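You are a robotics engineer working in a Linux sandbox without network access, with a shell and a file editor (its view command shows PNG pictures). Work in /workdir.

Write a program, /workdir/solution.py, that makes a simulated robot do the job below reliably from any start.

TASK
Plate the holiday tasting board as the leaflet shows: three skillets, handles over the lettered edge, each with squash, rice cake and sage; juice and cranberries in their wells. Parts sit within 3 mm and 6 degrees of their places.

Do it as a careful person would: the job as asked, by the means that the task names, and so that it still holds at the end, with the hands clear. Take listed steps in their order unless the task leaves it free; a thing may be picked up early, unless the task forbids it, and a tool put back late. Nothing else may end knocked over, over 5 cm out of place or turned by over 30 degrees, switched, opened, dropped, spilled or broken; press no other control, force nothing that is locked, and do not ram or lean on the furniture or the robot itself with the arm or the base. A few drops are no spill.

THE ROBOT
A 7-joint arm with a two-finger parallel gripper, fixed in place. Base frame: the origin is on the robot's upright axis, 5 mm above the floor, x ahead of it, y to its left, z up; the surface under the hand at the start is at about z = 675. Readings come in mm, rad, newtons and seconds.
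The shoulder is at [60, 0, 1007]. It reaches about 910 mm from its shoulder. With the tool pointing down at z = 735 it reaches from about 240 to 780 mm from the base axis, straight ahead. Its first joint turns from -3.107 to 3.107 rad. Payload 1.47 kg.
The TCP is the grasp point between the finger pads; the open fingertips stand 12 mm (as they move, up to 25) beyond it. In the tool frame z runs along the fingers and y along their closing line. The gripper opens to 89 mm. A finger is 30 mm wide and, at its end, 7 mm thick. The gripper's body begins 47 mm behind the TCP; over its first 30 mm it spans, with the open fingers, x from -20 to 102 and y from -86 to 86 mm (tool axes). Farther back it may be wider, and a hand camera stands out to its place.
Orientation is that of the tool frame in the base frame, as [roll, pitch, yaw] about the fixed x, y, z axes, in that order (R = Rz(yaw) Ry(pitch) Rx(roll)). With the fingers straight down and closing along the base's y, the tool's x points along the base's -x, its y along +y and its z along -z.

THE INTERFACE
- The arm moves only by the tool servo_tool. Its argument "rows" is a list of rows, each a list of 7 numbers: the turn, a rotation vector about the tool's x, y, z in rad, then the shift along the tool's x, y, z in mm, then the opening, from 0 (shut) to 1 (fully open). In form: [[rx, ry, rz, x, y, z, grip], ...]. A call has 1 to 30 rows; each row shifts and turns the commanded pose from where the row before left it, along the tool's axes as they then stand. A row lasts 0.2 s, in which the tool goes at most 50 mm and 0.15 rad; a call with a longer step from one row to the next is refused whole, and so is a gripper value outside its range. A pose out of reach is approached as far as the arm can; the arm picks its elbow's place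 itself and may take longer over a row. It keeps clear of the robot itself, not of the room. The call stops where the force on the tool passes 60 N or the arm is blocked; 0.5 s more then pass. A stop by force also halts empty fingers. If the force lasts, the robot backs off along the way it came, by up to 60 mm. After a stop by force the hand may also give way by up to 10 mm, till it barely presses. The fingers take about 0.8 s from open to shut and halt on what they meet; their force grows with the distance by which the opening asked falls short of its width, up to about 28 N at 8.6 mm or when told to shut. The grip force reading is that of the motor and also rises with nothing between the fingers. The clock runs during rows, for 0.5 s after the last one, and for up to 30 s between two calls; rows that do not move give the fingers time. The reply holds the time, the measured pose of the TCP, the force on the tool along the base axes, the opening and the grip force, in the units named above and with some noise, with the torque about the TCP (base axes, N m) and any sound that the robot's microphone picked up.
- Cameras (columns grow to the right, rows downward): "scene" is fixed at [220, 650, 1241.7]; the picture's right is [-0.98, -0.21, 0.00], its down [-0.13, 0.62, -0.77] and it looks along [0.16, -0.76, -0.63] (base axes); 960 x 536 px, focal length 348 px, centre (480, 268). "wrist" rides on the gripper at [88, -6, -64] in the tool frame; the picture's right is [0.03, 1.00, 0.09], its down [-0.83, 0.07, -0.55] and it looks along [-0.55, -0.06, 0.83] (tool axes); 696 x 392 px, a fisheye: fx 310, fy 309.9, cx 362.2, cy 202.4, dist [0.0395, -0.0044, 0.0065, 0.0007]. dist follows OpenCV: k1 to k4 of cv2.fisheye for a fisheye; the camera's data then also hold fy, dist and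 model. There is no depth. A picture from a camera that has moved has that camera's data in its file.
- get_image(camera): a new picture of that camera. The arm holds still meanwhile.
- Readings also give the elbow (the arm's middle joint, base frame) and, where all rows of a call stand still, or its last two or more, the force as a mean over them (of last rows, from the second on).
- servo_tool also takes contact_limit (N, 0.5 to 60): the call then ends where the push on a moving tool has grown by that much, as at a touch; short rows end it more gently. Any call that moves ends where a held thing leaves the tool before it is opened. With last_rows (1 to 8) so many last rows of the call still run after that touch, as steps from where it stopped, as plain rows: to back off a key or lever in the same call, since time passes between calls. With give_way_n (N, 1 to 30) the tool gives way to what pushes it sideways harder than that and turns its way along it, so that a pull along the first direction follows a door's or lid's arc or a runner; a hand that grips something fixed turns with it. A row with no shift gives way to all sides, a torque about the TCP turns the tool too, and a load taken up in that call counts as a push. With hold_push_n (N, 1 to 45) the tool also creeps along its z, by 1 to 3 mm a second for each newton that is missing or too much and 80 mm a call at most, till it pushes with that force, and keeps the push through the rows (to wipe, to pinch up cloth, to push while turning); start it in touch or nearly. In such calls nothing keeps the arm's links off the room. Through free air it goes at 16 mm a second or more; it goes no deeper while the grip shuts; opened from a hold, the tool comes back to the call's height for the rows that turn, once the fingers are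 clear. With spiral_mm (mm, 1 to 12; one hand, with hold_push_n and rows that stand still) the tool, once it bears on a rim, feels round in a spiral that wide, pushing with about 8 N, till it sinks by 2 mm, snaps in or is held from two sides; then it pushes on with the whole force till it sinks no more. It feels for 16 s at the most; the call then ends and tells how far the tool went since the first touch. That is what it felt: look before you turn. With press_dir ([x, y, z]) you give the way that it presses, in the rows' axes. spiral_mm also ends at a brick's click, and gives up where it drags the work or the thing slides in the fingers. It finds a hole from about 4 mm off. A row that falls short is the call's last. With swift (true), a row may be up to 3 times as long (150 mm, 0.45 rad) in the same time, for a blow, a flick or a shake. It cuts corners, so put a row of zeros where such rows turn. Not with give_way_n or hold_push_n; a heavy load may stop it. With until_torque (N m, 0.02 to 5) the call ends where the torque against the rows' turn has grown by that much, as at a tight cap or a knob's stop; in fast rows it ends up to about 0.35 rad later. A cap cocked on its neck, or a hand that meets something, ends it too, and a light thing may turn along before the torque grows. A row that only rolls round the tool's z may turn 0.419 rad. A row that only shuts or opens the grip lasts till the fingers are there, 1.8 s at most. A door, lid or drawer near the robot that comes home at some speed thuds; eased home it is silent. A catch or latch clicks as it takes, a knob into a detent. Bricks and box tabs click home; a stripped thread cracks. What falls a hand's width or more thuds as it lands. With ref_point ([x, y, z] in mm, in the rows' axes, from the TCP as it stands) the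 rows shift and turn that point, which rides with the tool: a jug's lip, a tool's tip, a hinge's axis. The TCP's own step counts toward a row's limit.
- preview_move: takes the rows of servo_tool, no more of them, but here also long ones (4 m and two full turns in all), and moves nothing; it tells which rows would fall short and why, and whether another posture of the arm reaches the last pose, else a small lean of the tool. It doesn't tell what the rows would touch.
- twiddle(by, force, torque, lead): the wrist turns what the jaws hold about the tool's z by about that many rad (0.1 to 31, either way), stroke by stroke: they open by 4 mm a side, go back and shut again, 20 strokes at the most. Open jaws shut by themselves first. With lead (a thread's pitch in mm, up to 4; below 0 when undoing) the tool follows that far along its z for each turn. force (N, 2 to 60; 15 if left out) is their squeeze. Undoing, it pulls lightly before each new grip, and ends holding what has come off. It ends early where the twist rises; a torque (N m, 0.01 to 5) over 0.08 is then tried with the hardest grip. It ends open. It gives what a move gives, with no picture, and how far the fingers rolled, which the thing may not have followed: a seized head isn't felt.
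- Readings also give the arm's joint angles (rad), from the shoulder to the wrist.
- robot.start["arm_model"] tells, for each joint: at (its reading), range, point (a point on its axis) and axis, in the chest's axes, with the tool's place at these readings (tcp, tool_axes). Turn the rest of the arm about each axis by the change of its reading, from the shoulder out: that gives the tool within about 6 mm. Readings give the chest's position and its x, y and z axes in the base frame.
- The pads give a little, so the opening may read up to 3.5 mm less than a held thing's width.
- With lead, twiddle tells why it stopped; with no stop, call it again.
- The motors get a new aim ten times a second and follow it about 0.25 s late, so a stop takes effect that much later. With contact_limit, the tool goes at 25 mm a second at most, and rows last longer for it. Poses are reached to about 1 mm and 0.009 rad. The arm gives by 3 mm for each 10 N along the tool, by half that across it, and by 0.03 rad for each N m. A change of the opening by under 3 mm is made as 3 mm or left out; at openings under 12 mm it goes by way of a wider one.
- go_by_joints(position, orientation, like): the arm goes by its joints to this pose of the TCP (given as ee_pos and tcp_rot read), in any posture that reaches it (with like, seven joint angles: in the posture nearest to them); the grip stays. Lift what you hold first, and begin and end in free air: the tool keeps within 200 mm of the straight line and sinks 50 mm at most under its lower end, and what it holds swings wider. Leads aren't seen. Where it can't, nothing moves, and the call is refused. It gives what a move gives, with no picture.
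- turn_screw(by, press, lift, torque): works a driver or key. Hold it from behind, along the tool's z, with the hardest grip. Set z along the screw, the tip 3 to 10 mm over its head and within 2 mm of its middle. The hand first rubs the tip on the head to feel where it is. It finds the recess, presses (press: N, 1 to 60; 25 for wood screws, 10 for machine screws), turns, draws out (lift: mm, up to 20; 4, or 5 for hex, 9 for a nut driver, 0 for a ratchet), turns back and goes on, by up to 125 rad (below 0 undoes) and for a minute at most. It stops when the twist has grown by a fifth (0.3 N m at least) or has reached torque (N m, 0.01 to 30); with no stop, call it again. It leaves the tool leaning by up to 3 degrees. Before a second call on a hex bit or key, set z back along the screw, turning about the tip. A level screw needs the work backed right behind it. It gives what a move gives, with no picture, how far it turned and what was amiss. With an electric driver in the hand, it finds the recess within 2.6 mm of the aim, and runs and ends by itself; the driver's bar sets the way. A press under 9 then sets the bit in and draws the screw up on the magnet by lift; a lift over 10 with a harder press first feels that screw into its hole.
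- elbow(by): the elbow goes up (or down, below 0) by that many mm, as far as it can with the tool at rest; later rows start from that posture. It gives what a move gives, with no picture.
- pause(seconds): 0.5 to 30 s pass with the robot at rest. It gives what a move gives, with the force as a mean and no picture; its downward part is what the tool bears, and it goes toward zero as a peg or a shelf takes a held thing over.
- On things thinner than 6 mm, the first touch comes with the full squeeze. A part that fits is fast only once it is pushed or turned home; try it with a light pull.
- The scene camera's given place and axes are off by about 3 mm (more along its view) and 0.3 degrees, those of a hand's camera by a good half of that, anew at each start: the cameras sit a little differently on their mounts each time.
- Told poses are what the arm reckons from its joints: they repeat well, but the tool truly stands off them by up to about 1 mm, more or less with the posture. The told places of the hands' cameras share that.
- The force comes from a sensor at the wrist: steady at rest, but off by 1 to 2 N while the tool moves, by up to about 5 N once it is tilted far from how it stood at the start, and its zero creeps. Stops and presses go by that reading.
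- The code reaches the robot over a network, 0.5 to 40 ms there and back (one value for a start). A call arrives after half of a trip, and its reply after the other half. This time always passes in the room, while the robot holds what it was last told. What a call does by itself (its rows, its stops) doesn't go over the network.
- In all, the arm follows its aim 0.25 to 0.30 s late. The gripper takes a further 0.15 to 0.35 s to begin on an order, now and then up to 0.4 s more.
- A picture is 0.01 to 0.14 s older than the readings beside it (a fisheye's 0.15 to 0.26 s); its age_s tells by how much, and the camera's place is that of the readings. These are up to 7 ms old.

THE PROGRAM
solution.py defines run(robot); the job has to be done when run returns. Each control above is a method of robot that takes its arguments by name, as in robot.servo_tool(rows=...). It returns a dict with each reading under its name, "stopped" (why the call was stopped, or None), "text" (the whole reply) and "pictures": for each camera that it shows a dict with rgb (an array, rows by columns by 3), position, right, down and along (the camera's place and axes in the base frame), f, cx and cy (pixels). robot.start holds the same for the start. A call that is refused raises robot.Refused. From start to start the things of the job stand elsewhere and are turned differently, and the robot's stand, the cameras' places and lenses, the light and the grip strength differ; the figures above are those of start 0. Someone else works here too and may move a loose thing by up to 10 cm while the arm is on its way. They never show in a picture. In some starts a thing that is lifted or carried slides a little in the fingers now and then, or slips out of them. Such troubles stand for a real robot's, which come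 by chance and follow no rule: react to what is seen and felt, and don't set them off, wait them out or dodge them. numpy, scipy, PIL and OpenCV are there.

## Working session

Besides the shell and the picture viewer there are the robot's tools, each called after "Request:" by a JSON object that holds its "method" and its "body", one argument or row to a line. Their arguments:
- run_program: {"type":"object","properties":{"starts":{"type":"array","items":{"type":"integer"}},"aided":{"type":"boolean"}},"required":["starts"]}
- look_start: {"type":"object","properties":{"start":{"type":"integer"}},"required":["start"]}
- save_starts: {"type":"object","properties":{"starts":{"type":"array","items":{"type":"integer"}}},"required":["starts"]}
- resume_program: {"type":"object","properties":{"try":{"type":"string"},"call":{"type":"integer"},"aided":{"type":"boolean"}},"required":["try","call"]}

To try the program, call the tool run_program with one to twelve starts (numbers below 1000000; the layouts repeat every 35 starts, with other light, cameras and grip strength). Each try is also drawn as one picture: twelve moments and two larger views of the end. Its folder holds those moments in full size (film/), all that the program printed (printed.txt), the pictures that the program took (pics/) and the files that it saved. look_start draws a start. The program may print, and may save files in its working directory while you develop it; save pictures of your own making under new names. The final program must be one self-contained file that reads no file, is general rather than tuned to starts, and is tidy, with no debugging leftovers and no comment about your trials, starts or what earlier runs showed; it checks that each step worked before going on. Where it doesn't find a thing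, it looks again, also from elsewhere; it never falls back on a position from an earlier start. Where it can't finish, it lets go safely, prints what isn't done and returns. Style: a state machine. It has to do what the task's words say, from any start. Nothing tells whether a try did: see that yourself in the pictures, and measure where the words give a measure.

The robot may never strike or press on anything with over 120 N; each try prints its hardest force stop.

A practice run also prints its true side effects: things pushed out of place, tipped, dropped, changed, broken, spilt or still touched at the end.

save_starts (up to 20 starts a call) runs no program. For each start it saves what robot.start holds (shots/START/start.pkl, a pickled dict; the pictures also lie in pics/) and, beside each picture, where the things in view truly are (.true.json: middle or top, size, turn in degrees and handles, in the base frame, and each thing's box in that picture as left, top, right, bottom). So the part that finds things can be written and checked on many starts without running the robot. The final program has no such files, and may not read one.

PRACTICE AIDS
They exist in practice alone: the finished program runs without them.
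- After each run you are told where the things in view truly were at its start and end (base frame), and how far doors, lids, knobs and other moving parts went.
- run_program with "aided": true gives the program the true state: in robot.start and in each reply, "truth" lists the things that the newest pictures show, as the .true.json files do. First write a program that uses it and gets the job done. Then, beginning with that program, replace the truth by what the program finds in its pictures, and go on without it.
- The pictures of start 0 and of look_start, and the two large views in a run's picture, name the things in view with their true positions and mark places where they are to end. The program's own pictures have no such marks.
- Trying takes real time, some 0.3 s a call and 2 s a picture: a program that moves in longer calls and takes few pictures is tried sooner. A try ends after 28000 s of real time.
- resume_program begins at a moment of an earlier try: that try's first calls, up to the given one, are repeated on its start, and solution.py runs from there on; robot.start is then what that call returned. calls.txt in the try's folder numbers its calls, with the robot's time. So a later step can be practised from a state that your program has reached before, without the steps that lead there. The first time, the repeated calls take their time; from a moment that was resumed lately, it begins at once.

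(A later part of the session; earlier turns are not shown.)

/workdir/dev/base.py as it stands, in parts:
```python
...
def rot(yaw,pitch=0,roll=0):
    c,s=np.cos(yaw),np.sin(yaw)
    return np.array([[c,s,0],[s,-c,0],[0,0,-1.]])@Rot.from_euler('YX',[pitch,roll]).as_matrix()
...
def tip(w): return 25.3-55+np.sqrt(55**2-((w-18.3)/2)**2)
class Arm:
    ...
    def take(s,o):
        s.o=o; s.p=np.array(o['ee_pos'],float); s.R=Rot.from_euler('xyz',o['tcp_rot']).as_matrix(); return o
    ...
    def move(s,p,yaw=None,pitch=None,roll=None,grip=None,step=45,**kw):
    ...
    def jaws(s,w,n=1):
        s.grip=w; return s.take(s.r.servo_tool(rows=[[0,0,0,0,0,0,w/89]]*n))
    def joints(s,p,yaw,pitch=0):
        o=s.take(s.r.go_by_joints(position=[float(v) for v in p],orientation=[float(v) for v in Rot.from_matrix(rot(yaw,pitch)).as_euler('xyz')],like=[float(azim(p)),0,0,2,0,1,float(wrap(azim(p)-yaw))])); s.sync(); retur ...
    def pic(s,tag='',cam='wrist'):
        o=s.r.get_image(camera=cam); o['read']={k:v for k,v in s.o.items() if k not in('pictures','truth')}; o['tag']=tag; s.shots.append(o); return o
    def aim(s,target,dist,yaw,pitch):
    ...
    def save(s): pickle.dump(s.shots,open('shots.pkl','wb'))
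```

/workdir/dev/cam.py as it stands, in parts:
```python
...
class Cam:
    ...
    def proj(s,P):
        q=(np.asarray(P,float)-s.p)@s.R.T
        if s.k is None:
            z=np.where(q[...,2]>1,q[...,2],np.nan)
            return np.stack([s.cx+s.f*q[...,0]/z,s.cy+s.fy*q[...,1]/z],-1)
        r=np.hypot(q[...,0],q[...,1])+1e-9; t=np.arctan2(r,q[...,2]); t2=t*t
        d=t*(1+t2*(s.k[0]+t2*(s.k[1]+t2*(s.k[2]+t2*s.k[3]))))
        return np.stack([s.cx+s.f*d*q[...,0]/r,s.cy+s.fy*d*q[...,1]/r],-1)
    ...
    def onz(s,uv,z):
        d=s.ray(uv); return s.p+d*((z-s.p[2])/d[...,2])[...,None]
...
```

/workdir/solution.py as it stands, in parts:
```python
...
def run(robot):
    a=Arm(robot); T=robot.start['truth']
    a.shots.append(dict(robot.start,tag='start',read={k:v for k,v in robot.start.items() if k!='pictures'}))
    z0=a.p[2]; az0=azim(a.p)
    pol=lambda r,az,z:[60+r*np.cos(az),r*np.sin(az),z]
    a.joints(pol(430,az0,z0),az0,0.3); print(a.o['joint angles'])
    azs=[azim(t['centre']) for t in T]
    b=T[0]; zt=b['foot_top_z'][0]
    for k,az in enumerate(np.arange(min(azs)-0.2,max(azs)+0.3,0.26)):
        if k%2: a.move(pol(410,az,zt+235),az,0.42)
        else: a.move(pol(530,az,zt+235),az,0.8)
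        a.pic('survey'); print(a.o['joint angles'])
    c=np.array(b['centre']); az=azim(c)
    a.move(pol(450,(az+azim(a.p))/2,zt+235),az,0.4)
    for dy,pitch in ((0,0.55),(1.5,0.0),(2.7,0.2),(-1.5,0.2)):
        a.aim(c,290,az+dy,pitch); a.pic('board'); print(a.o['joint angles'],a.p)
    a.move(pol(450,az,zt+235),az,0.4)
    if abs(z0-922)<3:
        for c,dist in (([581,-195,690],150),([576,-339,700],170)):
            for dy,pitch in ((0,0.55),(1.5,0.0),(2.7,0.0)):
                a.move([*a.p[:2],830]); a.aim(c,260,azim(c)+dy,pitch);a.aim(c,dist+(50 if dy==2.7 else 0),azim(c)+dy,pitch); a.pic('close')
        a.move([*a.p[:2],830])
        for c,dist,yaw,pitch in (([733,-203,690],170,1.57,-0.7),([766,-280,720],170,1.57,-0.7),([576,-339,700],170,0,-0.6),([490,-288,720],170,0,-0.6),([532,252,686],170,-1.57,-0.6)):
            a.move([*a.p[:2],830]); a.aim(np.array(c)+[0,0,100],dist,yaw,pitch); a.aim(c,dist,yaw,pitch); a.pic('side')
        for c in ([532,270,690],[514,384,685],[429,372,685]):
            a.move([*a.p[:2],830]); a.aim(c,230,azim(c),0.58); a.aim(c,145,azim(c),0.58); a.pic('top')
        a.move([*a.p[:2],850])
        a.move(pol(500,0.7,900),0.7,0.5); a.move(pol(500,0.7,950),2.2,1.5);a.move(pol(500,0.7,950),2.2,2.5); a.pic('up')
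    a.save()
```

View /tmp/b.png

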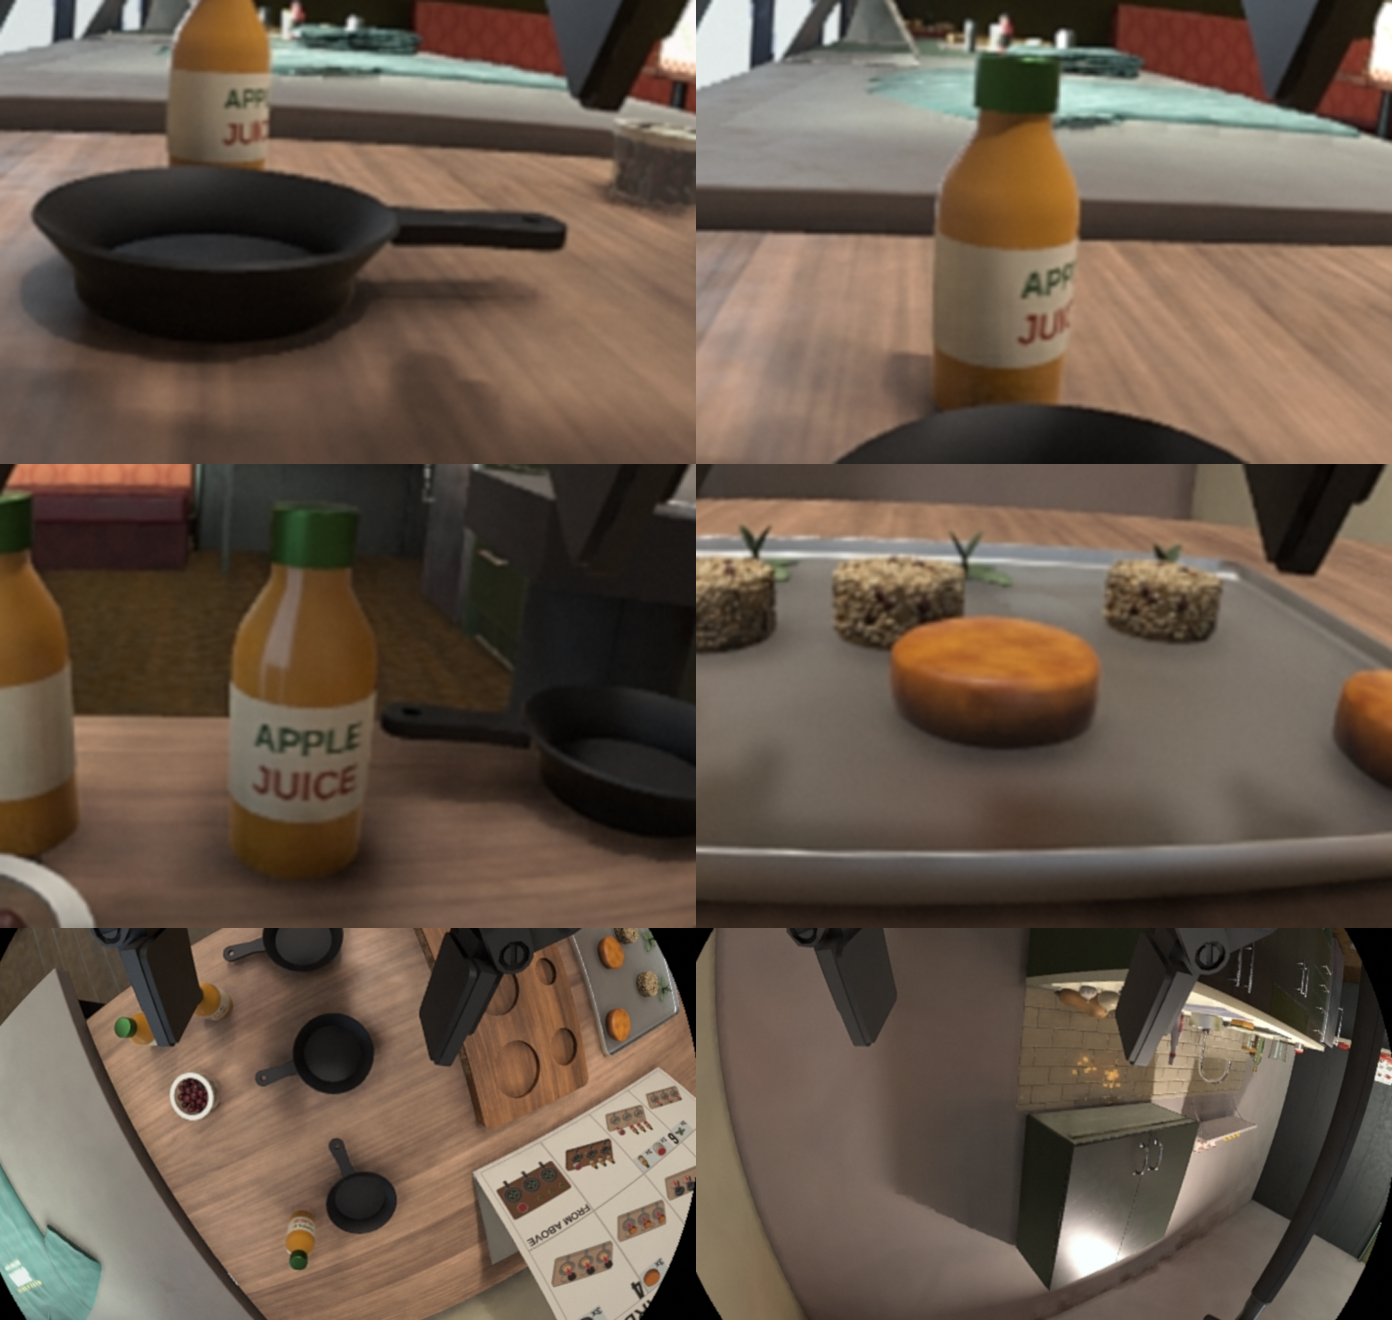

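```bash
cd /workdir; cat > dev/geom1.py <<'EOF'
import pickle,cv2,numpy as np,sys,copy
sys.path.insert(0,'dev')
from cam import Cam
from scipy.optimize import least_squares
from scipy.ndimage import gaussian_filter1d
from scipy.spatial.transform import Rotation as Rot
S=pickle.load(open('runs/006_start0/shots.pkl','rb'))
C=[Cam(s['pictures']['wrist']) for s in S]
def corr(c,m):
    d=copy.copy(c); d.p=c.p+m[:3]@c.R; d.R=Rot.from_rotvec(m[3:]/1000).as_matrix()@c.R; return d
idx=[i for i,s in enumerate(S) if s['tag']=='board']+[4,5,6]
W0=np.array([[-102,-28,36],[0,-28,36],[102,-28,36],[-122,55,18],[-61,55,18],[0,55,18],[98,53,25.]])
def contour(W,half):
    P=[];N=[]
    for (x,y,r),w0 in zip(W,W0):
        a=np.linspace(0,2*np.pi,int(w0[2]*2),endpoint=False);n=np.c_[np.cos(a),np.sin(a)]
        P.append([x,y]+r*n);N.append(n)
    for sgn in(-1,1):
        t=np.arange(-145,146,5.);P.append(np.c_[t,t*0+sgn*half]);N.append(np.c_[t*0,t*0-sgn])
        t=np.arange(-75,76,5.);P.append(np.c_[t*0+sgn*160,t]);N.append(np.c_[t*0-sgn,t*0])
    return np.vstack(P),np.vstack(N)
def world(b,P):
    c,s=np.cos(b[3]),np.sin(b[3]);Q=b[4]*P@np.array([[c,s],[-s,c]])+b[:2]
    return np.concatenate([Q,np.full(Q.shape[:-1]+(1,),b[2])],-1)
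x=np.r_[550,43,697,np.radians(4),318/320,np.zeros(6),W0.ravel(),90]
for w in (6,4,2.5,2):
    b,m,W,half=x[:5],x[5:11],x[11:32].reshape(7,3),x[32]
    P,N=contour(W,half);t=np.arange(-w-1,w+1.01,.1);obs=[]
    for i in idx:
        c=corr(C[i],m);g=np.log(cv2.GaussianBlur(c.rgb.astype(np.float32).mean(2),(0,0),.6)+5)
        uv=c.proj(world(b,P[:,None]+t[None,:,None]*N[:,None])).astype(np.float32)
        pr=cv2.remap(g,uv[...,0],uv[...,1],cv2.INTER_CUBIC)
        d=gaussian_filter1d(pr,3,axis=1,order=1)*10; d[-180:]=abs(d[-180:]);d[:,:10]=0;d[:,-10:]=0
        k=d.argmax(1);r=np.arange(len(k));ok=(d[r,k]>0.03)&(pr.min(1)>np.log(35))
        obs.append((i,ok,uv[r,k][ok]))
    def res(x):
        b,m,W,half=x[:5],x[5:11],x[11:32].reshape(7,3),x[32];P,N=contour(W,half);Pw=world(b,P);Nw=(world(b,P+N)-Pw)/b[4]
        return np.concatenate([((corr(C[i],m).onz(uv,b[2])-Pw[ok])*Nw[ok]).sum(1) for i,ok,uv in obs]+[m*0.1])
    r=least_squares(res,x,loss='cauchy',f_scale=0.4,x_scale='jac');x=r.x
    print(w,np.median(abs(r.fun)),len(r.fun))
np.set_printoptions(precision=2,suppress=True)
print(x[:3],np.degrees(x[3]),x[4]*320,x[5:11]);print(x[11:32].reshape(7,3),x[32])
pickle.dump([(s['tag'],corr(c,x[5:11]),s['read']) for s,c in zip(S,C)],open('/tmp/c0.pkl','wb'))
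EOF
python3 dev/geom1.py
cat > dev/geom2.py <<'EOF'
import pickle,cv2,numpy as np,sys
sys.path.insert(0,'dev')
V=pickle.load(open('/tmp/c0.pkl','rb'))
tag=lambda t:[c for k,c,_ in V if k==t]
def plane(c,o,u,v,ur,vr,res,grid=10):
    a,b=np.meshgrid(np.arange(*ur,res),np.arange(vr[1],vr[0],-res))
    uv=c.proj(np.array(o)+a[...,None]*np.array(u)+b[...,None]*np.array(v)).astype(np.float32)
    im=cv2.remap(c.rgb,uv[...,0],uv[...,1],cv2.INTER_CUBIC)[...,::-1]; im=(255*(im/255.)**0.65).astype(np.uint8).copy()
    for x in range(-200,200,5):
        for y in range(-200,200,5):
            p=(int(round((x-ur[0])/res)),int(round((vr[1]-y)/res)))
            cv2.circle(im,p,2 if x%10==0 and y%10==0 else 1,(0,0,255) if x==0 or y==0 else (255,255,0),-1)
    return im
def ax(d): d=np.radians(d); return np.array([np.cos(d),np.sin(d),0])
if __name__=='__main__':
    Z=[0,0,1]
    a=plane(tag('close')[0],np.array([581,-206,696.7])+22*ax(92),ax(-88),ax(2),(-50,94),(-48,48),.2)
    b=plane(tag('side')[0],np.array([733,-203,674.5])+22*ax(6),ax(186),Z,(-50,94),(-38,58),.2)
    c=plane(tag('side')[3],[490,-288,674.5],ax(90),Z,(-24,24),(-4,92),.2)
    d=plane(tag('close')[3],[576,-339,709],ax(0),ax(90),(-30,30),(-48,48),.2)
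    e=plane(tag('top')[2],[429,372,681],ax(-42),ax(48),(-27,27),(-24,24),.1)
    f=plane(tag('close')[4],[576,-339,674.5],ax(-33.3),Z,(-36,36),(-30,66),.2)
    cv2.imwrite('/tmp/a.png',np.vstack([np.hstack([a,b]),np.hstack([c,d,e,f])]))
EOF
python3 dev/geom2.py
```

```text
6 0.8789767866850395 2858
4 0.7840952006681088 2809
2.5 0.6713396393162006 2738
2 0.5810411616785175 2617
[549.91  43.71 698.23] 3.5538813200516413 318.255566610668 [  0.24   0.32   0.4   -5.11  -7.83 -10.3 ]
[[-102.73  -27.96   34.68]
 [  -0.5   -27.64   34.6 ]
 [ 101.56  -27.79   34.66]
 [-123.68   55.51   17.76]
 [ -62.1    55.69   17.47]
 [  -1.01   55.71   17.36]
 [  96.97   54.02   24.36]] 89.91982328990134
```

View /tmp/a.png

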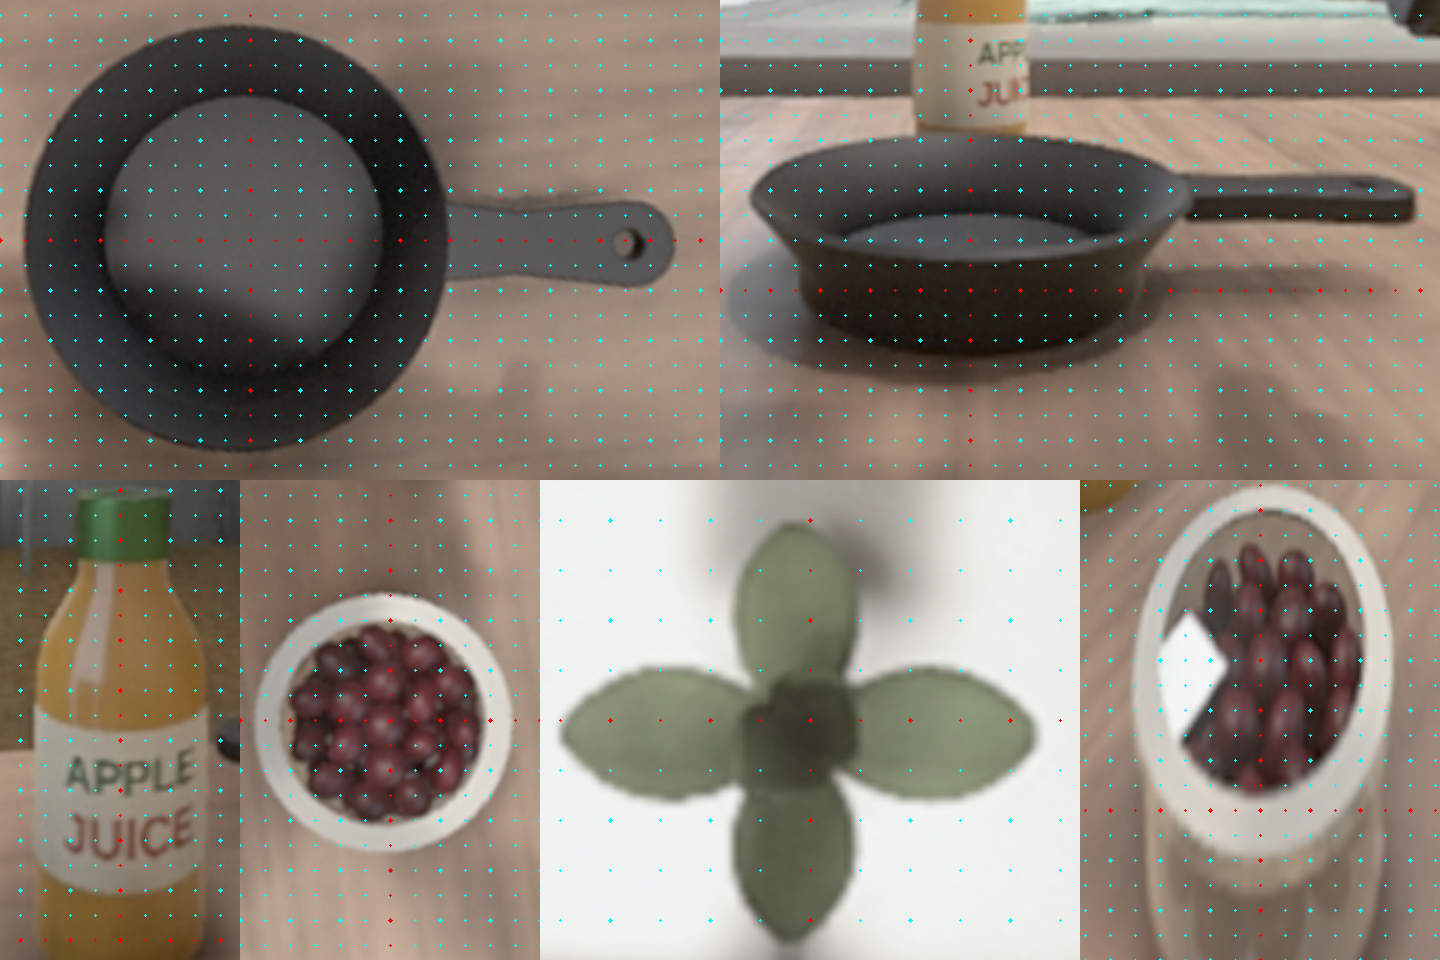

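```bash
cd /workdir; python3 - <<'EOF'
for f in ('dev/base.py','solution.py'):
    t=open(f).read()
    t=t.replace("        o=s.r.get_image(camera=cam);","        e0=s.p-s.c[:3]; s.take(s.r.pause(seconds=0.5)); print(tag,'err',e0.round(1),(s.p-s.c[:3]).round(1),Rot.from_matrix(rot(*s.c[3:]).T@s.R).as_rotvec().round(3))\n        o=s.r.get_image(camera=cam);")
    t=t.replace(",([576,-339,700],170,0,-0.6),([490,-288,720],170,0,-0.6)","").replace("in (([733,-203,690],170,1.57,-0.7),([766,-280,720],170,1.57,-0.7)","in (([576,-339,700],170,0,-0.6),([490,-288,720],170,0,-0.6)")
    t=t.replace("; print(a.o['joint angles'])","").replace("; print(a.o['joint angles'],a.p)","")
    t=t.replace("        a.move(pol(500,0.7,900),0.7,0.5); a.move(pol(500,0.7,950),2.2,1.5);a.move(pol(500,0.7,950),2.2,2.5); a.pic('up')\n","")
    open(f,'w').write(t)
EOF
```

```text
(no output)
```

Request:
{"method": "run_program", "body": {
  "starts": [0],
  "aided": true
}}

```text
start 0: the program ran to its end; ended at 129 s after 101 calls; force stops 0; side effects: none; picture: runs/008_start0/film.png
truly, at the start (base frame, mm): tasting board middle [550.0, 43.0, 686.0], turned 4.0 degrees; mini skillet middle [447.0, -200.0, 686.0], turned -4.0 degrees; small juice bottle middle [490.0, -288.0, 718.0], turned 100.0 degrees; squash slice middle [431.0, 231.0, 686.0], turned 158.0 degrees; rice cake middle [444.0, 293.0, 688.0], turned -74.0 degrees; sage tip middle [429.0, 372.0, 688.0], turned -42.0 degrees; mini skillet middle [581.0, -206.0, 686.0], turned 2.0 degrees; small juice bottle middle [492.0, -362.0, 718.0], turned -1.0 degrees; squash slice middle [532.0, 252.0, 686.0], turned 39.0 degrees; rice cake middle [500.0, 307.0, 688.0], turned -29.0 degrees; sage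 tip middle [514.0, 384.0, 688.0], turned -34.0 degrees; mini skillet middle [733.0, -203.0, 686.0], turned -84.0 degrees; small juice bottle middle [766.0, -280.0, 718.0], turned -121.0 degrees; squash slice middle [637.0, 236.0, 686.0], turned 77.0 degrees; rice cake middle [586.0, 335.0, 688.0], turned -52.0 degrees; sage tip middle [599.0, 396.0, 688.0], turned -26.0 degrees
truly, at the end (base frame, mm): tasting board middle [550.0, 43.0, 686.0], turned 4.0 degrees; squash slice middle [431.0, 231.0, 686.0], turned 158.0 degrees; rice cake middle [444.0, 293.0, 688.0], turned -74.0 degrees; sage tip middle [429.0, 372.0, 688.0], turned -42.0 degrees; mini skillet middle [581.0, -206.0, 686.0], turned 2.0 degrees; squash slice middle [532.0, 252.0, 686.0], turned 39.0 degrees; rice cake middle [500.0, 307.0, 688.0], turned -29.0 degrees; sage tip middle [514.0, 384.0, 688.0], turned -34.0 degrees; mini skillet middle [733.0, -203.0, 686.0], turned -84.0 degrees; small juice bottle middle [766.0, -280.0, 718.0], turned -121.0 degrees; squash slice middle [637.0, 236.0, 686.0], turned 77.0 degrees; rice cake middle [586.0, 335.0, 688.0], turned -52.0 degrees; sage tip middle [599.0, 396.0, 688.0], turned -26.0 degrees; cranberry pot middle [576.0, -339.0, 692.0], turned -91.0 degrees; baking tray middle [525.0, 306.0, 680.0], turned -82.0 degrees
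 -0.002]
survey err [-0.2 -0.  -0.7] [-0.3 -0.  -0.7] [-0.001  0.004 -0.   ]
survey err [ 0.1  0.1 -1.3] [-0.1 -0.2 -1.5] [-0.001 -0.001 -0.005]
survey err [-0.6 -0.1 -1.6] [-0.4 -0.4 -2. ] [-0.004  0.001 -0.005]
board err [-0.1  0.  -0.2] [-0.2 -0.1 -0.2] [-0.003 -0.002 -0.003]
board err [ 0.8 -0.8 -1.5] [ 0.6 -0.8 -1.2] [-0.004 -0.     0.001]
board err [ 0.4 -0.2 -0.1] [ 0.3 -0.5 -0.5] [ 0.003 -0.005  0.001]
board err [ 0.3  0.1 -0.3] [ 0.  -0.4 -0.4] [0.004 0.004 0.001]
close err [ 1.4 -0.7  0.6] [ 0.6 -0.9  0.5] [-0.003  0.    -0.004]
close err [0.7 0.1 1.6] [ 0.2 -0.2  1.1] [-0.006  0.    -0.003]
close err [ 0.1 -0.2  0.6] [-0.3 -0.3  1. ] [-0.    -0.005  0.002]
close err [-0.2 -0.9  0.5] [ 0.2 -0.3  1. ] [ 0.     0.001 -0.003]
close err [1.2 0.5 1.7] [0.7 0.2 1.3] [-0.004  0.    -0.001]
close err [ 0.9 -0.2  0.8] [ 0.7 -0.1  0.8] [ 0.002 -0.005 -0.003]
SHORT [ 6.2407e+02 -3.4500e+02  8.6053e+02  0.0000e+00 -6.0000e-01  0.0000e+00] time: 97.5
ee_pos: [611.5, -336.7, 855.2]
tcp_rot: [3.136, 0.476, 0.438]
ft_force: [0.3, -0.5, 0.7]
ft_torque: [0.04, 0.02, -0.01]
opening: 88.9
finger_force: 0.0
joint angles: [2.604, -1.307, -2.354, 0.382, -1.08, 1.911, -0.764]
elbow: [330.1, -117.9, 1047.0]
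out of reach, approached as far as the arm can: row 16 (row 16: the arm is stretched; short by 5.0 mm and 0.105 rad)
joints allow a turn about the tool's z of: [3.84, -2.269]
chest position: [-0.1, -0.2, 1007.0]
chest axes: [[1.0, 0.0001, 0.0001], [-0.0001, 1.0, 0.0001], [-0.0001, -0.0001, 1.0]]
SHORT [ 6.2407e+02 -3.4500e+02  7.6053e+02  0.0000e+00 -6.0000e-01  0.0000e+00] time: 98.3
ee_pos: [611.1, -336.7, 854.0]
tcp_rot: [3.135, 0.476, 0.431]
ft_force: [0.2, 0.2, 0.4]
ft_torque: [-0.03, 0.01, 0.02]
opening: 88.9
finger_force: 0.2
joint angles: [2.611, -1.314, -2.365, 0.367, -1.073, 1.913, -0.764]
elbow: [331.0, -116.0, 1045.1]
out of reach, approached as far as the arm can: row 1 (row 1: the arm is stretched; short by 23.0 mm and 0.105 rad)
joints allow a turn about the tool's z of: [3.84, -2.269]
chest position: [-0.0, -0.2, 1007.0]
chest axes: [[1.0, 0.0, 0.0], [0.0, 1.0, 0.0], [0.0, 0.0, 1.0]]
side err [0. 0. 0.] [0.1 0.1 0.1] [-0.  0. -0.]
side err [ 0.1 -1.  -0.4] [-0.2  0.  -0. ] [-0.002 -0.004 -0.   ]
side err [-0.7 -0.2 -0.6] [-0.5 -0.5 -0.2] [-0.002  0.003 -0.001]
top err [-0.4  0.4 -0.3] [-0.8  0.1 -0.4] [-0.    -0.004 -0.005]
top err [-0.2 -0.6 -0.5] [-0.2 -0.8 -0.2] [ 0.    -0.001  0.003]
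top err [-0.4 -0.4 -0.2] [-0.5 -0.8 -0.1] [ 0.002 -0.    -0.   ]
```

```bash
cd /workdir; sed -i 's/006_start0/007_start0/' dev/geom1.py; python3 dev/geom1.py
```

```text
Traceback (most recent call last):
  File "/workdir/dev/geom1.py", line 7, in <module>
    S=pickle.load(open('runs/007_start0/shots.pkl','rb'))
                  ~~~~^^^^^^^^^^^^^^^^^^^^^^^^^^^^^^^^^^
FileNotFoundError: [Errno 2] No such file or directory: 'runs/007_start0/shots.pkl'
```

```bash
cd /workdir; sed -i 's/007_start0/008_start0/' dev/geom1.py; python3 dev/geom1.py; python3 -c "
import pickle
S=pickle.load(open('runs/008_start0/shots.pkl','rb'))
names=set()
for s in S:
    for t in s['truth']:
        if t['name'] not in names and t['name'][0] in 'cb': names.add(t['name']); print(t)
print([len(s['truth']) for s in S])
"; grep -h -o '{"name": "\(cranberry\|baking\|[a-z ]*leaf\)[^}]*}' shots/*/pics/*.true.json | head
```

```text
6 0.31041477746432694 2824
4 0.2819130308962201 2784
2.5 0.28322050539585514 2732
2 0.2879766396994621 2718
[549.58  43.23 695.85] 4.138639457853163 317.95942246390695 [ 0.84 -1.68  2.74  1.5  -5.91  1.44]
[[-102.02  -27.88   34.7 ]
 [   0.18  -27.93   34.67]
 [ 102.17  -27.91   34.66]
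 [-122.58   55.73   17.64]
 [ -61.14   55.72   17.43]
 [   0.16   55.67   17.6 ]
 [  97.55   53.82   24.21]] 90.21348037847704
[16, 16, 16, 16, 16, 16, 16, 16, 16, 16, 16, 16, 16, 16, 16, 16, 16, 16, 16, 16, 16, 16, 16, 16, 16]
```

```bash
cd /workdir; cat >> dev/geom1.py <<'EOF'
b,m,W,half=x[:5],x[5:11],x[11:32].reshape(7,3),x[32];P,N=contour(W,half)
ims=[]
for i,ok,uv in obs:
    c=corr(C[i],m)
    def r1(d):
        bb=b+[d[0],d[1],d[2],d[3]/1000,0];Pw=world(bb,P);Nw=(world(bb,P+N)-Pw)/b[4]
        return ((c.onz(uv,bb[2])-Pw[ok])*Nw[ok]).sum(1)
    r=least_squares(r1,np.zeros(4),loss='cauchy',f_scale=0.3);print(i,r.x,np.median(abs(r.fun)).round(2),S[i]['read']['joint angles'])
    if len(ims)<4:
        a,bb=np.meshgrid(np.arange(-175,175,.5),np.arange(100,-100,-.5));u=c.proj(world(b,np.stack([a,bb],-1))).astype(np.float32)
        ims.append(cv2.remap(c.rgb,u[...,0],u[...,1],cv2.INTER_CUBIC)[...,::-1])
cv2.imwrite('/tmp/b.png',np.vstack([np.hstack(ims[:2]),np.hstack(ims[2:])]))
EOF
python3 dev/geom1.py | tail -7; python3 - <<'EOF'
import sys; sys.path.insert(0,'dev')
from geom2 import *
Z=[0,0,1]
a=plane(tag('close')[0],np.array([581,-206,696.7])+22*ax(92),ax(-88),ax(2),(-50,94),(-48,48),.2)
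c=plane(tag('side')[1],[490,-288,674.5],ax(90),Z,(-24,24),(-4,92),.2)
d=plane(tag('side')[2],[532,252,677.5],ax(0),Z,(-32,32),(-40,56),.2)
v=tag('close')[2]; print(v.p, tag('side')[0].p)
f=plane(tag('side')[0],[576,-339,674.5],ax(115),Z,(-32,32),(-30,66),.2)
cv2.imwrite('/tmp/a.png',np.hstack([a,c,d,f]))
EOF
```

```text
9 [ 0.1  -0.3   0.17 -0.25] 0.24 [0.833, -0.099, -0.881, 2.662, -0.641, 0.0, 0.482]
10 [ 0.03 -0.16 -0.22  1.61] 0.22 [2.307, -0.579, -1.955, 2.009, -0.649, 0.998, -0.909]
11 [-0.1   0.03 -0.27 -0.14] 0.2 [2.051, -0.82, -1.712, 1.972, -0.716, 1.307, -2.149]
12 [ 0.15  0.08  0.48 -1.88] 0.26 [2.429, -0.257, -2.3, 2.112, -0.51, 0.908, 1.852]
4 [-0.11  0.2  -0.21 -0.23] 0.3 [0.208, -0.368, -0.37, 2.73, -0.332, 0.351, 0.234]
5 [ 0.03  0.1   0.3  -0.05] 0.21 [-0.312, 0.087, 0.511, 2.587, 0.22, -0.332, -0.204]
6 [-0.06 -0.06 -0.01 -0.35] 0.24 [0.864, -0.389, -0.522, 2.724, -0.471, 0.367, 0.339]
[ 503.56497378 -116.09984899  854.52071866] [ 705.58843978 -286.17486013  868.93437565]
```

View /tmp/b.png

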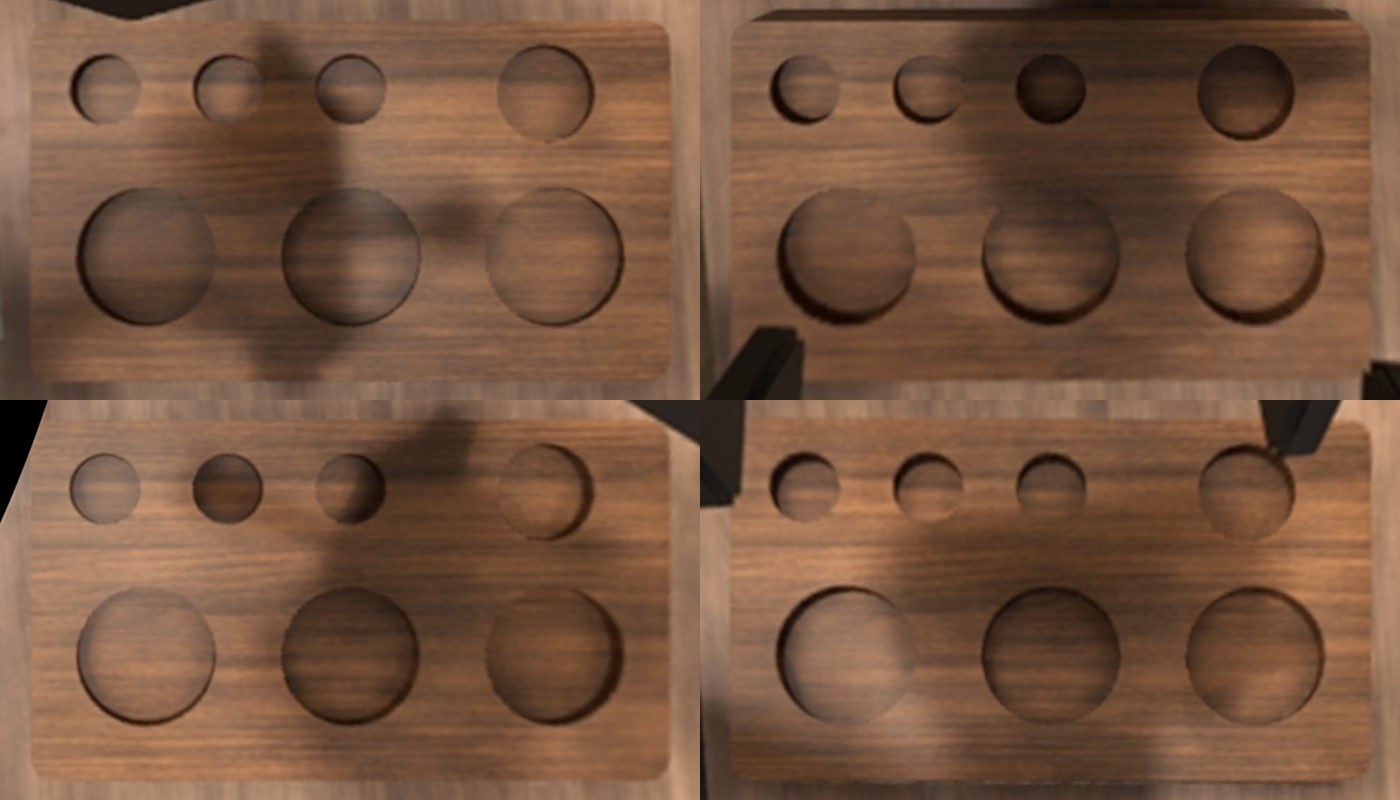

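View /tmp/a.png

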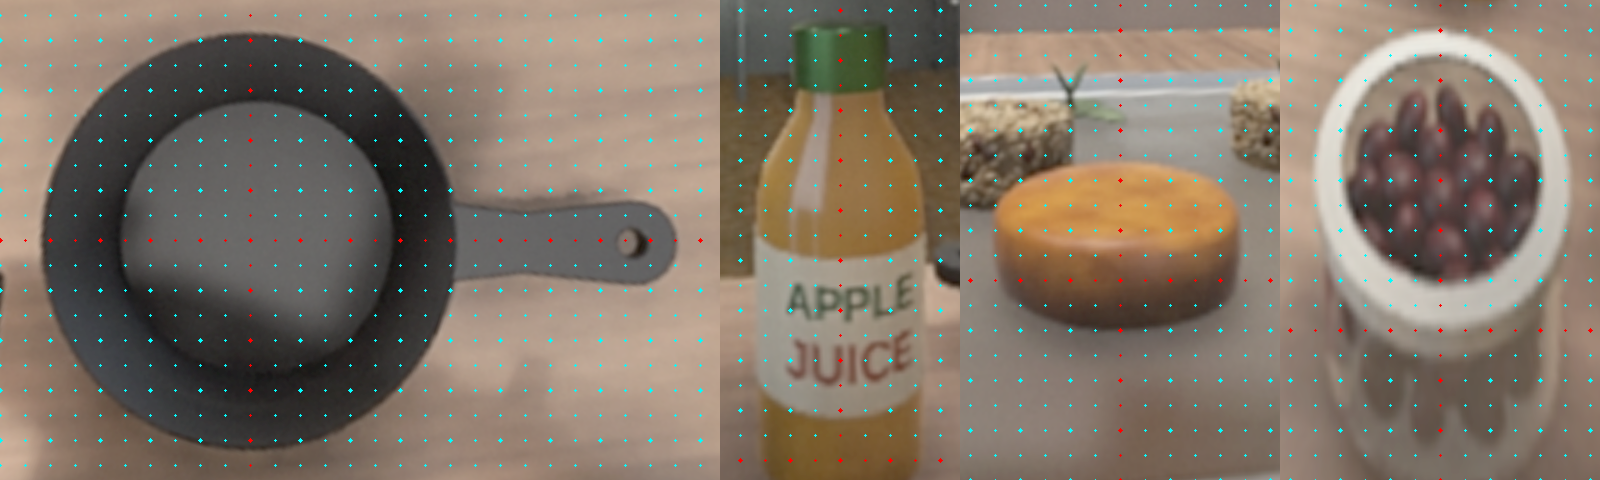

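```bash
cd /workdir
cat dev/base.py > solution.py; cat >> solution.py <<'EOF'
def run(robot):
    a=Arm(robot); s=.9936; zt=674.5; top=696.65
    ax=lambda d:np.array([np.cos(d),np.sin(d),0]); Z=np.array([0,0,1.]); by=np.radians(4.14)
    B=lambda x,y:np.array([549.7,43.2,0])+s*(x*ax(by)+y*ax(by+np.pi/2))
    def show(tag,name=None):
        o=a.o; t=''
        if name:
            a.take(robot.pause(seconds=.5)); oo=robot.get_image(camera='wrist'); oo['read']=a.o; oo['tag']=tag; a.shots.append(oo)
            L=sorted([t for t in oo['truth'] if name in t['name']],key=lambda t:np.linalg.norm(t['centre']-a.p))
            t=L and (L[0]['centre'],L[0]['yaw'],L[0]['tilt'],L[0]['foot_top_z'])
        print(tag,o['ee_pos'],o['ft_force'],o['opening'],o['finger_force'],(o['stopped'] or '')[:28],t,o.get('sound',''))
    def up(): a.move([*a.p[:2],850])
    def goto(p,yaw,pitch=0,roll=0,grip=None,j=True):
        up()
        if j: a.joints([p[0],p[1],850],yaw,pitch)
        a.move([p[0],p[1],850],yaw,pitch,roll,grip=grip); a.move(p)
    def lower(p,d,step=1.5):
        a.move(p); a.move(p-d*Z,step=step,contact_limit=3); return round(p[2]-a.p[2],1)
    # skillet by handle
    h=np.radians(-88); c=np.array([581,-206,zt])-21.7*ax(h)
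    g=60*ax(h)+(10+25.3)*Z
    goto(c+g,h,grip=35); a.jaws(0); a.move(c+g+40*Z); show('held','skil')
    h=by-np.pi/2; g=60*ax(h)+35.3*Z
    goto(B(0,-28)+g+(top+3)*Z,h,j=False)
    for off in (3,2,1.3,0):
        print('off',off,lower(B(0,-28+off)+g+(top+3)*Z,16),(a.p-B(0,-28)-g).round(1))
    a.jaws(35); a.move(a.p+60*Z); show('skillet set','skil')
    # squash
    p=np.array([532,252,zt+12.5+tip(47)]); goto(p,1.57,grip=58); a.jaws(46.5); a.move(p+30*Z); show('held','squash')
    goto(B(0,-28)+(top+15+tip(47))*Z,0,j=False); lower(a.c[:3].copy(),20,1); show('down','squash'); a.jaws(50.5); show('open'); a.move(a.p+60*Z); show('set','squash')
    p=np.array([586,335,zt+12.5+tip(39)]); goto(p,.8,grip=50); a.jaws(37.8); a.move(p+30*Z); show('held','rice')
    goto(B(0,-28)+(top+30+tip(39))*Z,0,j=False); lower(a.c[:3].copy(),20,1); show('down'); a.jaws(46); a.move(a.p+60*Z); show('set','rice')
    for d in (45,135,90,67):
        p=np.array([514,384,zt+12.5+25.3]); goto(p,np.radians(-34+d),grip=30,j=d==45)
        for w in (22,19,16,13,10):
            a.jaws(w)
            if a.o['finger_force']>1: break
        show(f'sage {d} {w}','sage'); a.jaws(30)
    p=np.array([429,372,zt+12.5+25.3]); goto(p,np.radians(3),grip=24); a.jaws(9.6); a.move(p+30*Z); show('held','sage')
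    goto(B(0,-28)+(top+50+25.3)*Z,by+np.pi/4,j=False); lower(a.c[:3].copy(),12,.7); show('down','sage'); a.jaws(20); a.move(a.p+60*Z); show('set','sage')
    # pot
    p=np.array([576,-339,zt+18+tip(50)]); goto(p,0,grip=64); a.jaws(48); a.move(p+30*Z); show('held','pot')
    g=(18+tip(50))*Z; goto(B(97.5,53.8)+g+(top+3)*Z,by+np.pi/2,j=False)
    for off in (3,2,0):
        print('off',off,lower(B(97.5,53.8+off)+g+(top+3)*Z,16),(a.p-B(97.5,53.8)-g).round(1))
    a.jaws(62); a.move(a.p+60*Z); show('set','pot')
    p=np.array([490,-288,zt+72+25.3]); goto(p,-1.57,grip=40); a.jaws(10); a.move(p+30*Z); show('held','bottle')
    g=(72+25.3)*Z; a.move([*a.p[:2],880]); a.move(B(-61.2,55.7)+880*Z,by+np.pi/2)
    for off in (3,2,1.3,0):
        print('off',off,lower(B(-61.2,55.7+off)+g+(top+3)*Z,18),(a.p-B(-61.2,55.7)-g).round(1))
    a.jaws(40); a.move(a.p+60*Z); show('set','bottle')
    # pitched handle grasp
    h=np.radians(-94); c=np.array([447,-200,zt])-21.7*ax(h); R=rot(h,.75)
    p=c+74*ax(h)+7*Z-R@[-15,0,25.3]; goto(p,h,.75,grip=35); a.jaws(0); show('closed'); a.move(p+40*Z); show('held pitched','skil'); a.move(p); a.jaws(35); a.move(p+60*Z); show('back','skil')
    # rim pinch
    h=np.radians(-174); c=np.array([733,-203,zt])-21.7*ax(h); u=np.radians(130); yaw=u-np.pi/2; roll=-.52; R=rot(yaw,0,roll)
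    if R[:,2]@ax(u)>0: roll=-roll; R=rot(yaw,0,roll)
    p=c+35.3*ax(u)+11*Z-R@[0,0,25.3]; up(); a.joints([620,-150,850],yaw); goto(p-25*R[:,2],yaw,0,roll,grip=20,j=False); a.move(p,step=3,contact_limit=4); show('at rim'); a.jaws(0); show('closed','skil'); a.move(p+40*Z); show('held rim','skil'); a.move(p); a.jaws(20); a.move(p-40*R[:,2]); show('back','skil')
    a.save()
EOF
```

```text
(no output)
```

Request:
{"method": "run_program", "body": {
  "starts": [0],
  "aided": true
}}

```text
start 0: the program ran to its end; ended at 252 s after 195 calls; force stops 0; side effects: none; picture: runs/009_start0/film.png
truly, at the start (base frame, mm): tasting board middle [550.0, 43.0, 686.0], turned 4.0 degrees; mini skillet middle [447.0, -200.0, 686.0], turned -4.0 degrees; small juice bottle middle [490.0, -288.0, 718.0], turned 100.0 degrees; squash slice middle [431.0, 231.0, 686.0], turned 158.0 degrees; rice cake middle [444.0, 293.0, 688.0], turned -74.0 degrees; sage tip middle [429.0, 372.0, 688.0], turned -42.0 degrees; mini skillet middle [581.0, -206.0, 686.0], turned 2.0 degrees; small juice bottle middle [492.0, -362.0, 718.0], turned -1.0 degrees; squash slice middle [532.0, 252.0, 686.0], turned 39.0 degrees; rice cake middle [500.0, 307.0, 688.0], turned -29.0 degrees; sage tip middle [514.0, 384.0, 688.0], turned -34.0 degrees; mini skillet middle [733.0, -203.0, 686.0], turned -84.0 degrees; small juice bottle middle [766.0, -280.0, 718.0], turned -121.0 degrees; squash slice middle [637.0, 236.0, 686.0], turned 77.0 degrees; rice cake middle [586.0, 335.0, 688.0], turned -52.0 degrees; sage tip middle [599.0, 396.0, 688.0], turned -26.0 degrees
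truly, at the end (base frame, mm): tasting board middle [550.0, 44.0, 686.0], turned 4.0 degrees; mini skillet middle [447.0, -199.0, 686.0], turned -3.0 degrees; small juice bottle middle [486.0, 95.0, 732.0], turned -76.0 degrees; squash slice middle [431.0, 231.0, 686.0], turned 158.0 degrees; rice cake middle [444.0, 293.0, 688.0], turned -74.0 degrees; sage tip middle [552.0, 13.0, 738.0], turned 4.0 degrees; mini skillet middle [552.0, -7.0, 700.0], turned 4.0 degrees; small juice bottle middle [492.0, -362.0, 718.0], turned -1.0 degrees; squash slice middle [550.0, 15.0, 701.0], turned -51.0 degrees; rice cake middle [500.0, 307.0, 688.0], turned -29.0 degrees; sage tip middle [513.0, 385.0, 688.0], turned -33.0 degrees; mini skillet middle [733.0, -201.0, 686.0], turned -84.0 degrees; small juice bottle middle [766.0, -280.0, 718.0], turned -121.0 degrees; squash slice middle [637.0, 236.0, 686.0], turned 77.0 degrees; rice cake middle [552.0, 16.0, 719.0], turned -99.0 degrees; sage tip middle [599.0, 396.0, 688.0], turned -26.0 degrees
 
open [550.3, 16.3, 726.4] [0.6, 1.4, 0.5] 49.9 0.0   
set [549.4, 15.9, 787.5] [0.2, 0.3, -0.3] 50.4 0.0  ([551.0, 16.0, 701.0], -51.0, 0, [693.0, 709.0]) 
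held [586.0, 335.8, 742.1] [0.2, 0.2, -0.2] 38.0 1.0  ([586.0, 336.0, 718.0], -53.0, 0, [707.0, 728.0]) 
down [552.1, 16.8, 742.4] [0.4, 0.3, 0.1] 38.0 0.8 stopped in row 13: the force  
set [551.0, 16.3, 802.9] [0.6, 0.1, 0.4] 45.5 0.0  ([552.0, 17.0, 719.0], -99.0, 0, [709.0, 729.0]) 
sage 45 10 [512.4, 385.3, 711.9] [0.3, 0.1, -0.1] 10.4 2.1  ([513.0, 385.0, 688.0], -33.0, 0, [677.0, 698.0]) 
sage 135 13 [512.7, 384.9, 712.3] [0.3, 0.3, 0.3] 15.1 5.0  ([513.0, 385.0, 688.0], -33.0, 0, [677.0, 698.0]) 
sage 90 10 [512.9, 384.6, 712.2] [0.2, 0.2, -0.1] 12.7 8.3  ([513.0, 385.0, 688.0], -33.0, 0, [677.0, 698.0]) 
sage 67 10 [512.4, 385.0, 712.1] [0.4, 0.5, 0.4] 11.7 5.4  ([513.0, 385.0, 688.0], -33.0, 0, [677.0, 698.0]) 
held [429.7, 372.0, 742.2] [0.2, 0.0, 0.3] 10.4 4.0  ([429.0, 372.0, 718.0], -42.0, 0, [707.0, 728.0]) 
down [552.1, 15.2, 761.7] [0.5, 0.0, 1.9] 10.4 4.2  ([552.0, 14.0, 737.0], 4.0, 0, [726.0, 748.0]) 
set [552.3, 15.4, 822.8] [-0.1, 0.0, -0.1] 20.3 0.0  ([552.0, 14.0, 738.0], 4.0, 0, [727.0, 749.0]) 
held [575.4, -338.1, 746.5] [0.7, -0.3, 0.4] 49.9 17.0  [] 
off 3 9.5 [2.000e-01 3.400e+00 6.901e+02]
off 2 9.5 [-4.000e-01  2.500e+00  6.901e+02]
off 0 9.4 [-1.000e-01 -0.000e+00  6.902e+02]
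set [642.1, 104.1, 790.9] [0.4, 0.2, 0.0] 61.6 0.1  [] 
held [489.1, -286.9, 801.2] [0.9, -0.1, -0.1] 19.2 24.0  ([489.0, -288.0, 747.0], 100.0, 0, [704.0, 791.0]) 
off 3 2.8 [-4.000e-01  2.900e+00  6.968e+02]
off 2 10.9 [3.000e-01 1.700e+00 6.887e+02]
off 1.3 10.8 [-1.000e-01  2.000e+00  6.888e+02]
off 0 11.0 [-6.000e-01 -0.000e+00  6.886e+02]
set [483.7, 94.0, 845.9] [0.7, 0.1, 0.0] 40.0 0.0  ([486.0, 95.0, 732.0], -76.0, 0, [689.0, 775.0]) 
closed [445.0, -245.5, 710.9] [0.7, -0.1, -0.1] 17.2 28.0   
held pitched [444.1, -244.7, 750.0] [0.5, 0.3, -1.2] 17.2 27.5  ([447.0, -199.0, 725.0], -3.0, 0, [714.0, 736.0]) 
back [444.8, -245.2, 770.2] [1.2, 0.3, -0.1] 34.8 0.0  ([447.0, -199.0, 686.0], -3.0, 0, [675.0, 697.0]) 
at rim [723.6, -164.5, 706.9] [0.5, 0.2, 0.6] 19.5 0.2   
closed [724.4, -164.8, 708.4] [1.1, -0.4, 2.8] 6.8 28.1  ([732.0, -202.0, 686.0], -84.0, 0, [674.0, 697.0]) 
held rim [721.5, -164.3, 743.3] [0.4, 0.0, -1.5] 5.7 26.8  ([731.0, -201.0, 722.0], -84.0, 8, [701.0, 742.0]) 
back [711.1, -148.9, 742.7] [0.5, 0.0, 0.8] 20.0 0.0  ([733.0, -201.0, 686.0], -84.0, 0, [675.0, 697.0])
```

```bash
cd /workdir; head -20 $(ls -d runs/* | tail -1)/printed.txt | cut -c1-200
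```

```text
held [583.3, -244.4, 751.5] [0.0, -0.1, -0.9] 17.2 27.7  ([581.0, -205.0, 726.0], 2.0, 0, [715.0, 737.0]) 
off 3 4.1 [-1.000e-01  2.300e+00  6.955e+02]
off 2 3.3 [ -0.    2.1 696.3]
off 1.3 11.2 [5.000e-01 1.600e+00 6.884e+02]
off 0 11.1 [-3.000e-01 -1.000e-01  6.885e+02]
skillet set [554.8, -44.3, 783.1] [-0.2, 0.2, 0.0] 34.3 0.1  ([553.0, -6.0, 700.0], 4.0, 0, [689.0, 711.0]) 
held [531.8, 251.7, 740.3] [0.0, 0.1, -0.3] 48.1 3.2  ([532.0, 252.0, 716.0], 39.0, 0, [708.0, 724.0]) 
down [551.0, 15.8, 725.6] [0.7, 1.1, -0.1] 48.1 2.7 stopped in row 11: the force ([551.0, 16.0, 703.0], -51.0, 0, [694.0, 711.0]) 
open [550.3, 16.3, 726.4] [0.6, 1.4, 0.5] 49.9 0.0   
set [549.4, 15.9, 787.5] [0.2, 0.3, -0.3] 50.4 0.0  ([551.0, 16.0, 701.0], -51.0, 0, [693.0, 709.0]) 
held [586.0, 335.8, 742.1] [0.2, 0.2, -0.2] 38.0 1.0  ([586.0, 336.0, 718.0], -53.0, 0, [707.0, 728.0]) 
down [552.1, 16.8, 742.4] [0.4, 0.3, 0.1] 38.0 0.8 stopped in row 13: the force  
set [551.0, 16.3, 802.9] [0.6, 0.1, 0.4] 45.5 0.0  ([552.0, 17.0, 719.0], -99.0, 0, [709.0, 729.0]) 
sage 45 10 [512.4, 385.3, 711.9] [0.3, 0.1, -0.1] 10.4 2.1  ([513.0, 385.0, 688.0], -33.0, 0, [677.0, 698.0]) 
sage 135 13 [512.7, 384.9, 712.3] [0.3, 0.3, 0.3] 15.1 5.0  ([513.0, 385.0, 688.0], -33.0, 0, [677.0, 698.0]) 
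sage 90 10 [512.9, 384.6, 712.2] [0.2, 0.2, -0.1] 12.7 8.3  ([513.0, 385.0, 688.0], -33.0, 0, [677.0, 698.0]) 
sage 67 10 [512.4, 385.0, 712.1] [0.4, 0.5, 0.4] 11.7 5.4  ([513.0, 385.0, 688.0], -33.0, 0, [677.0, 698.0]) 
held [429.7, 372.0, 742.2] [0.2, 0.0, 0.3] 10.4 4.0  ([429.0, 372.0, 718.0], -42.0, 0, [707.0, 728.0]) 
down [552.1, 15.2, 761.7] [0.5, 0.0, 1.9] 10.4 4.2  ([552.0, 14.0, 737.0], 4.0, 0, [726.0, 748.0]) 
set [552.3, 15.4, 822.8] [-0.1, 0.0, -0.1] 20.3 0.0  ([552.0, 14.0, 738.0], 4.0, 0, [727.0, 749.0]) 
```

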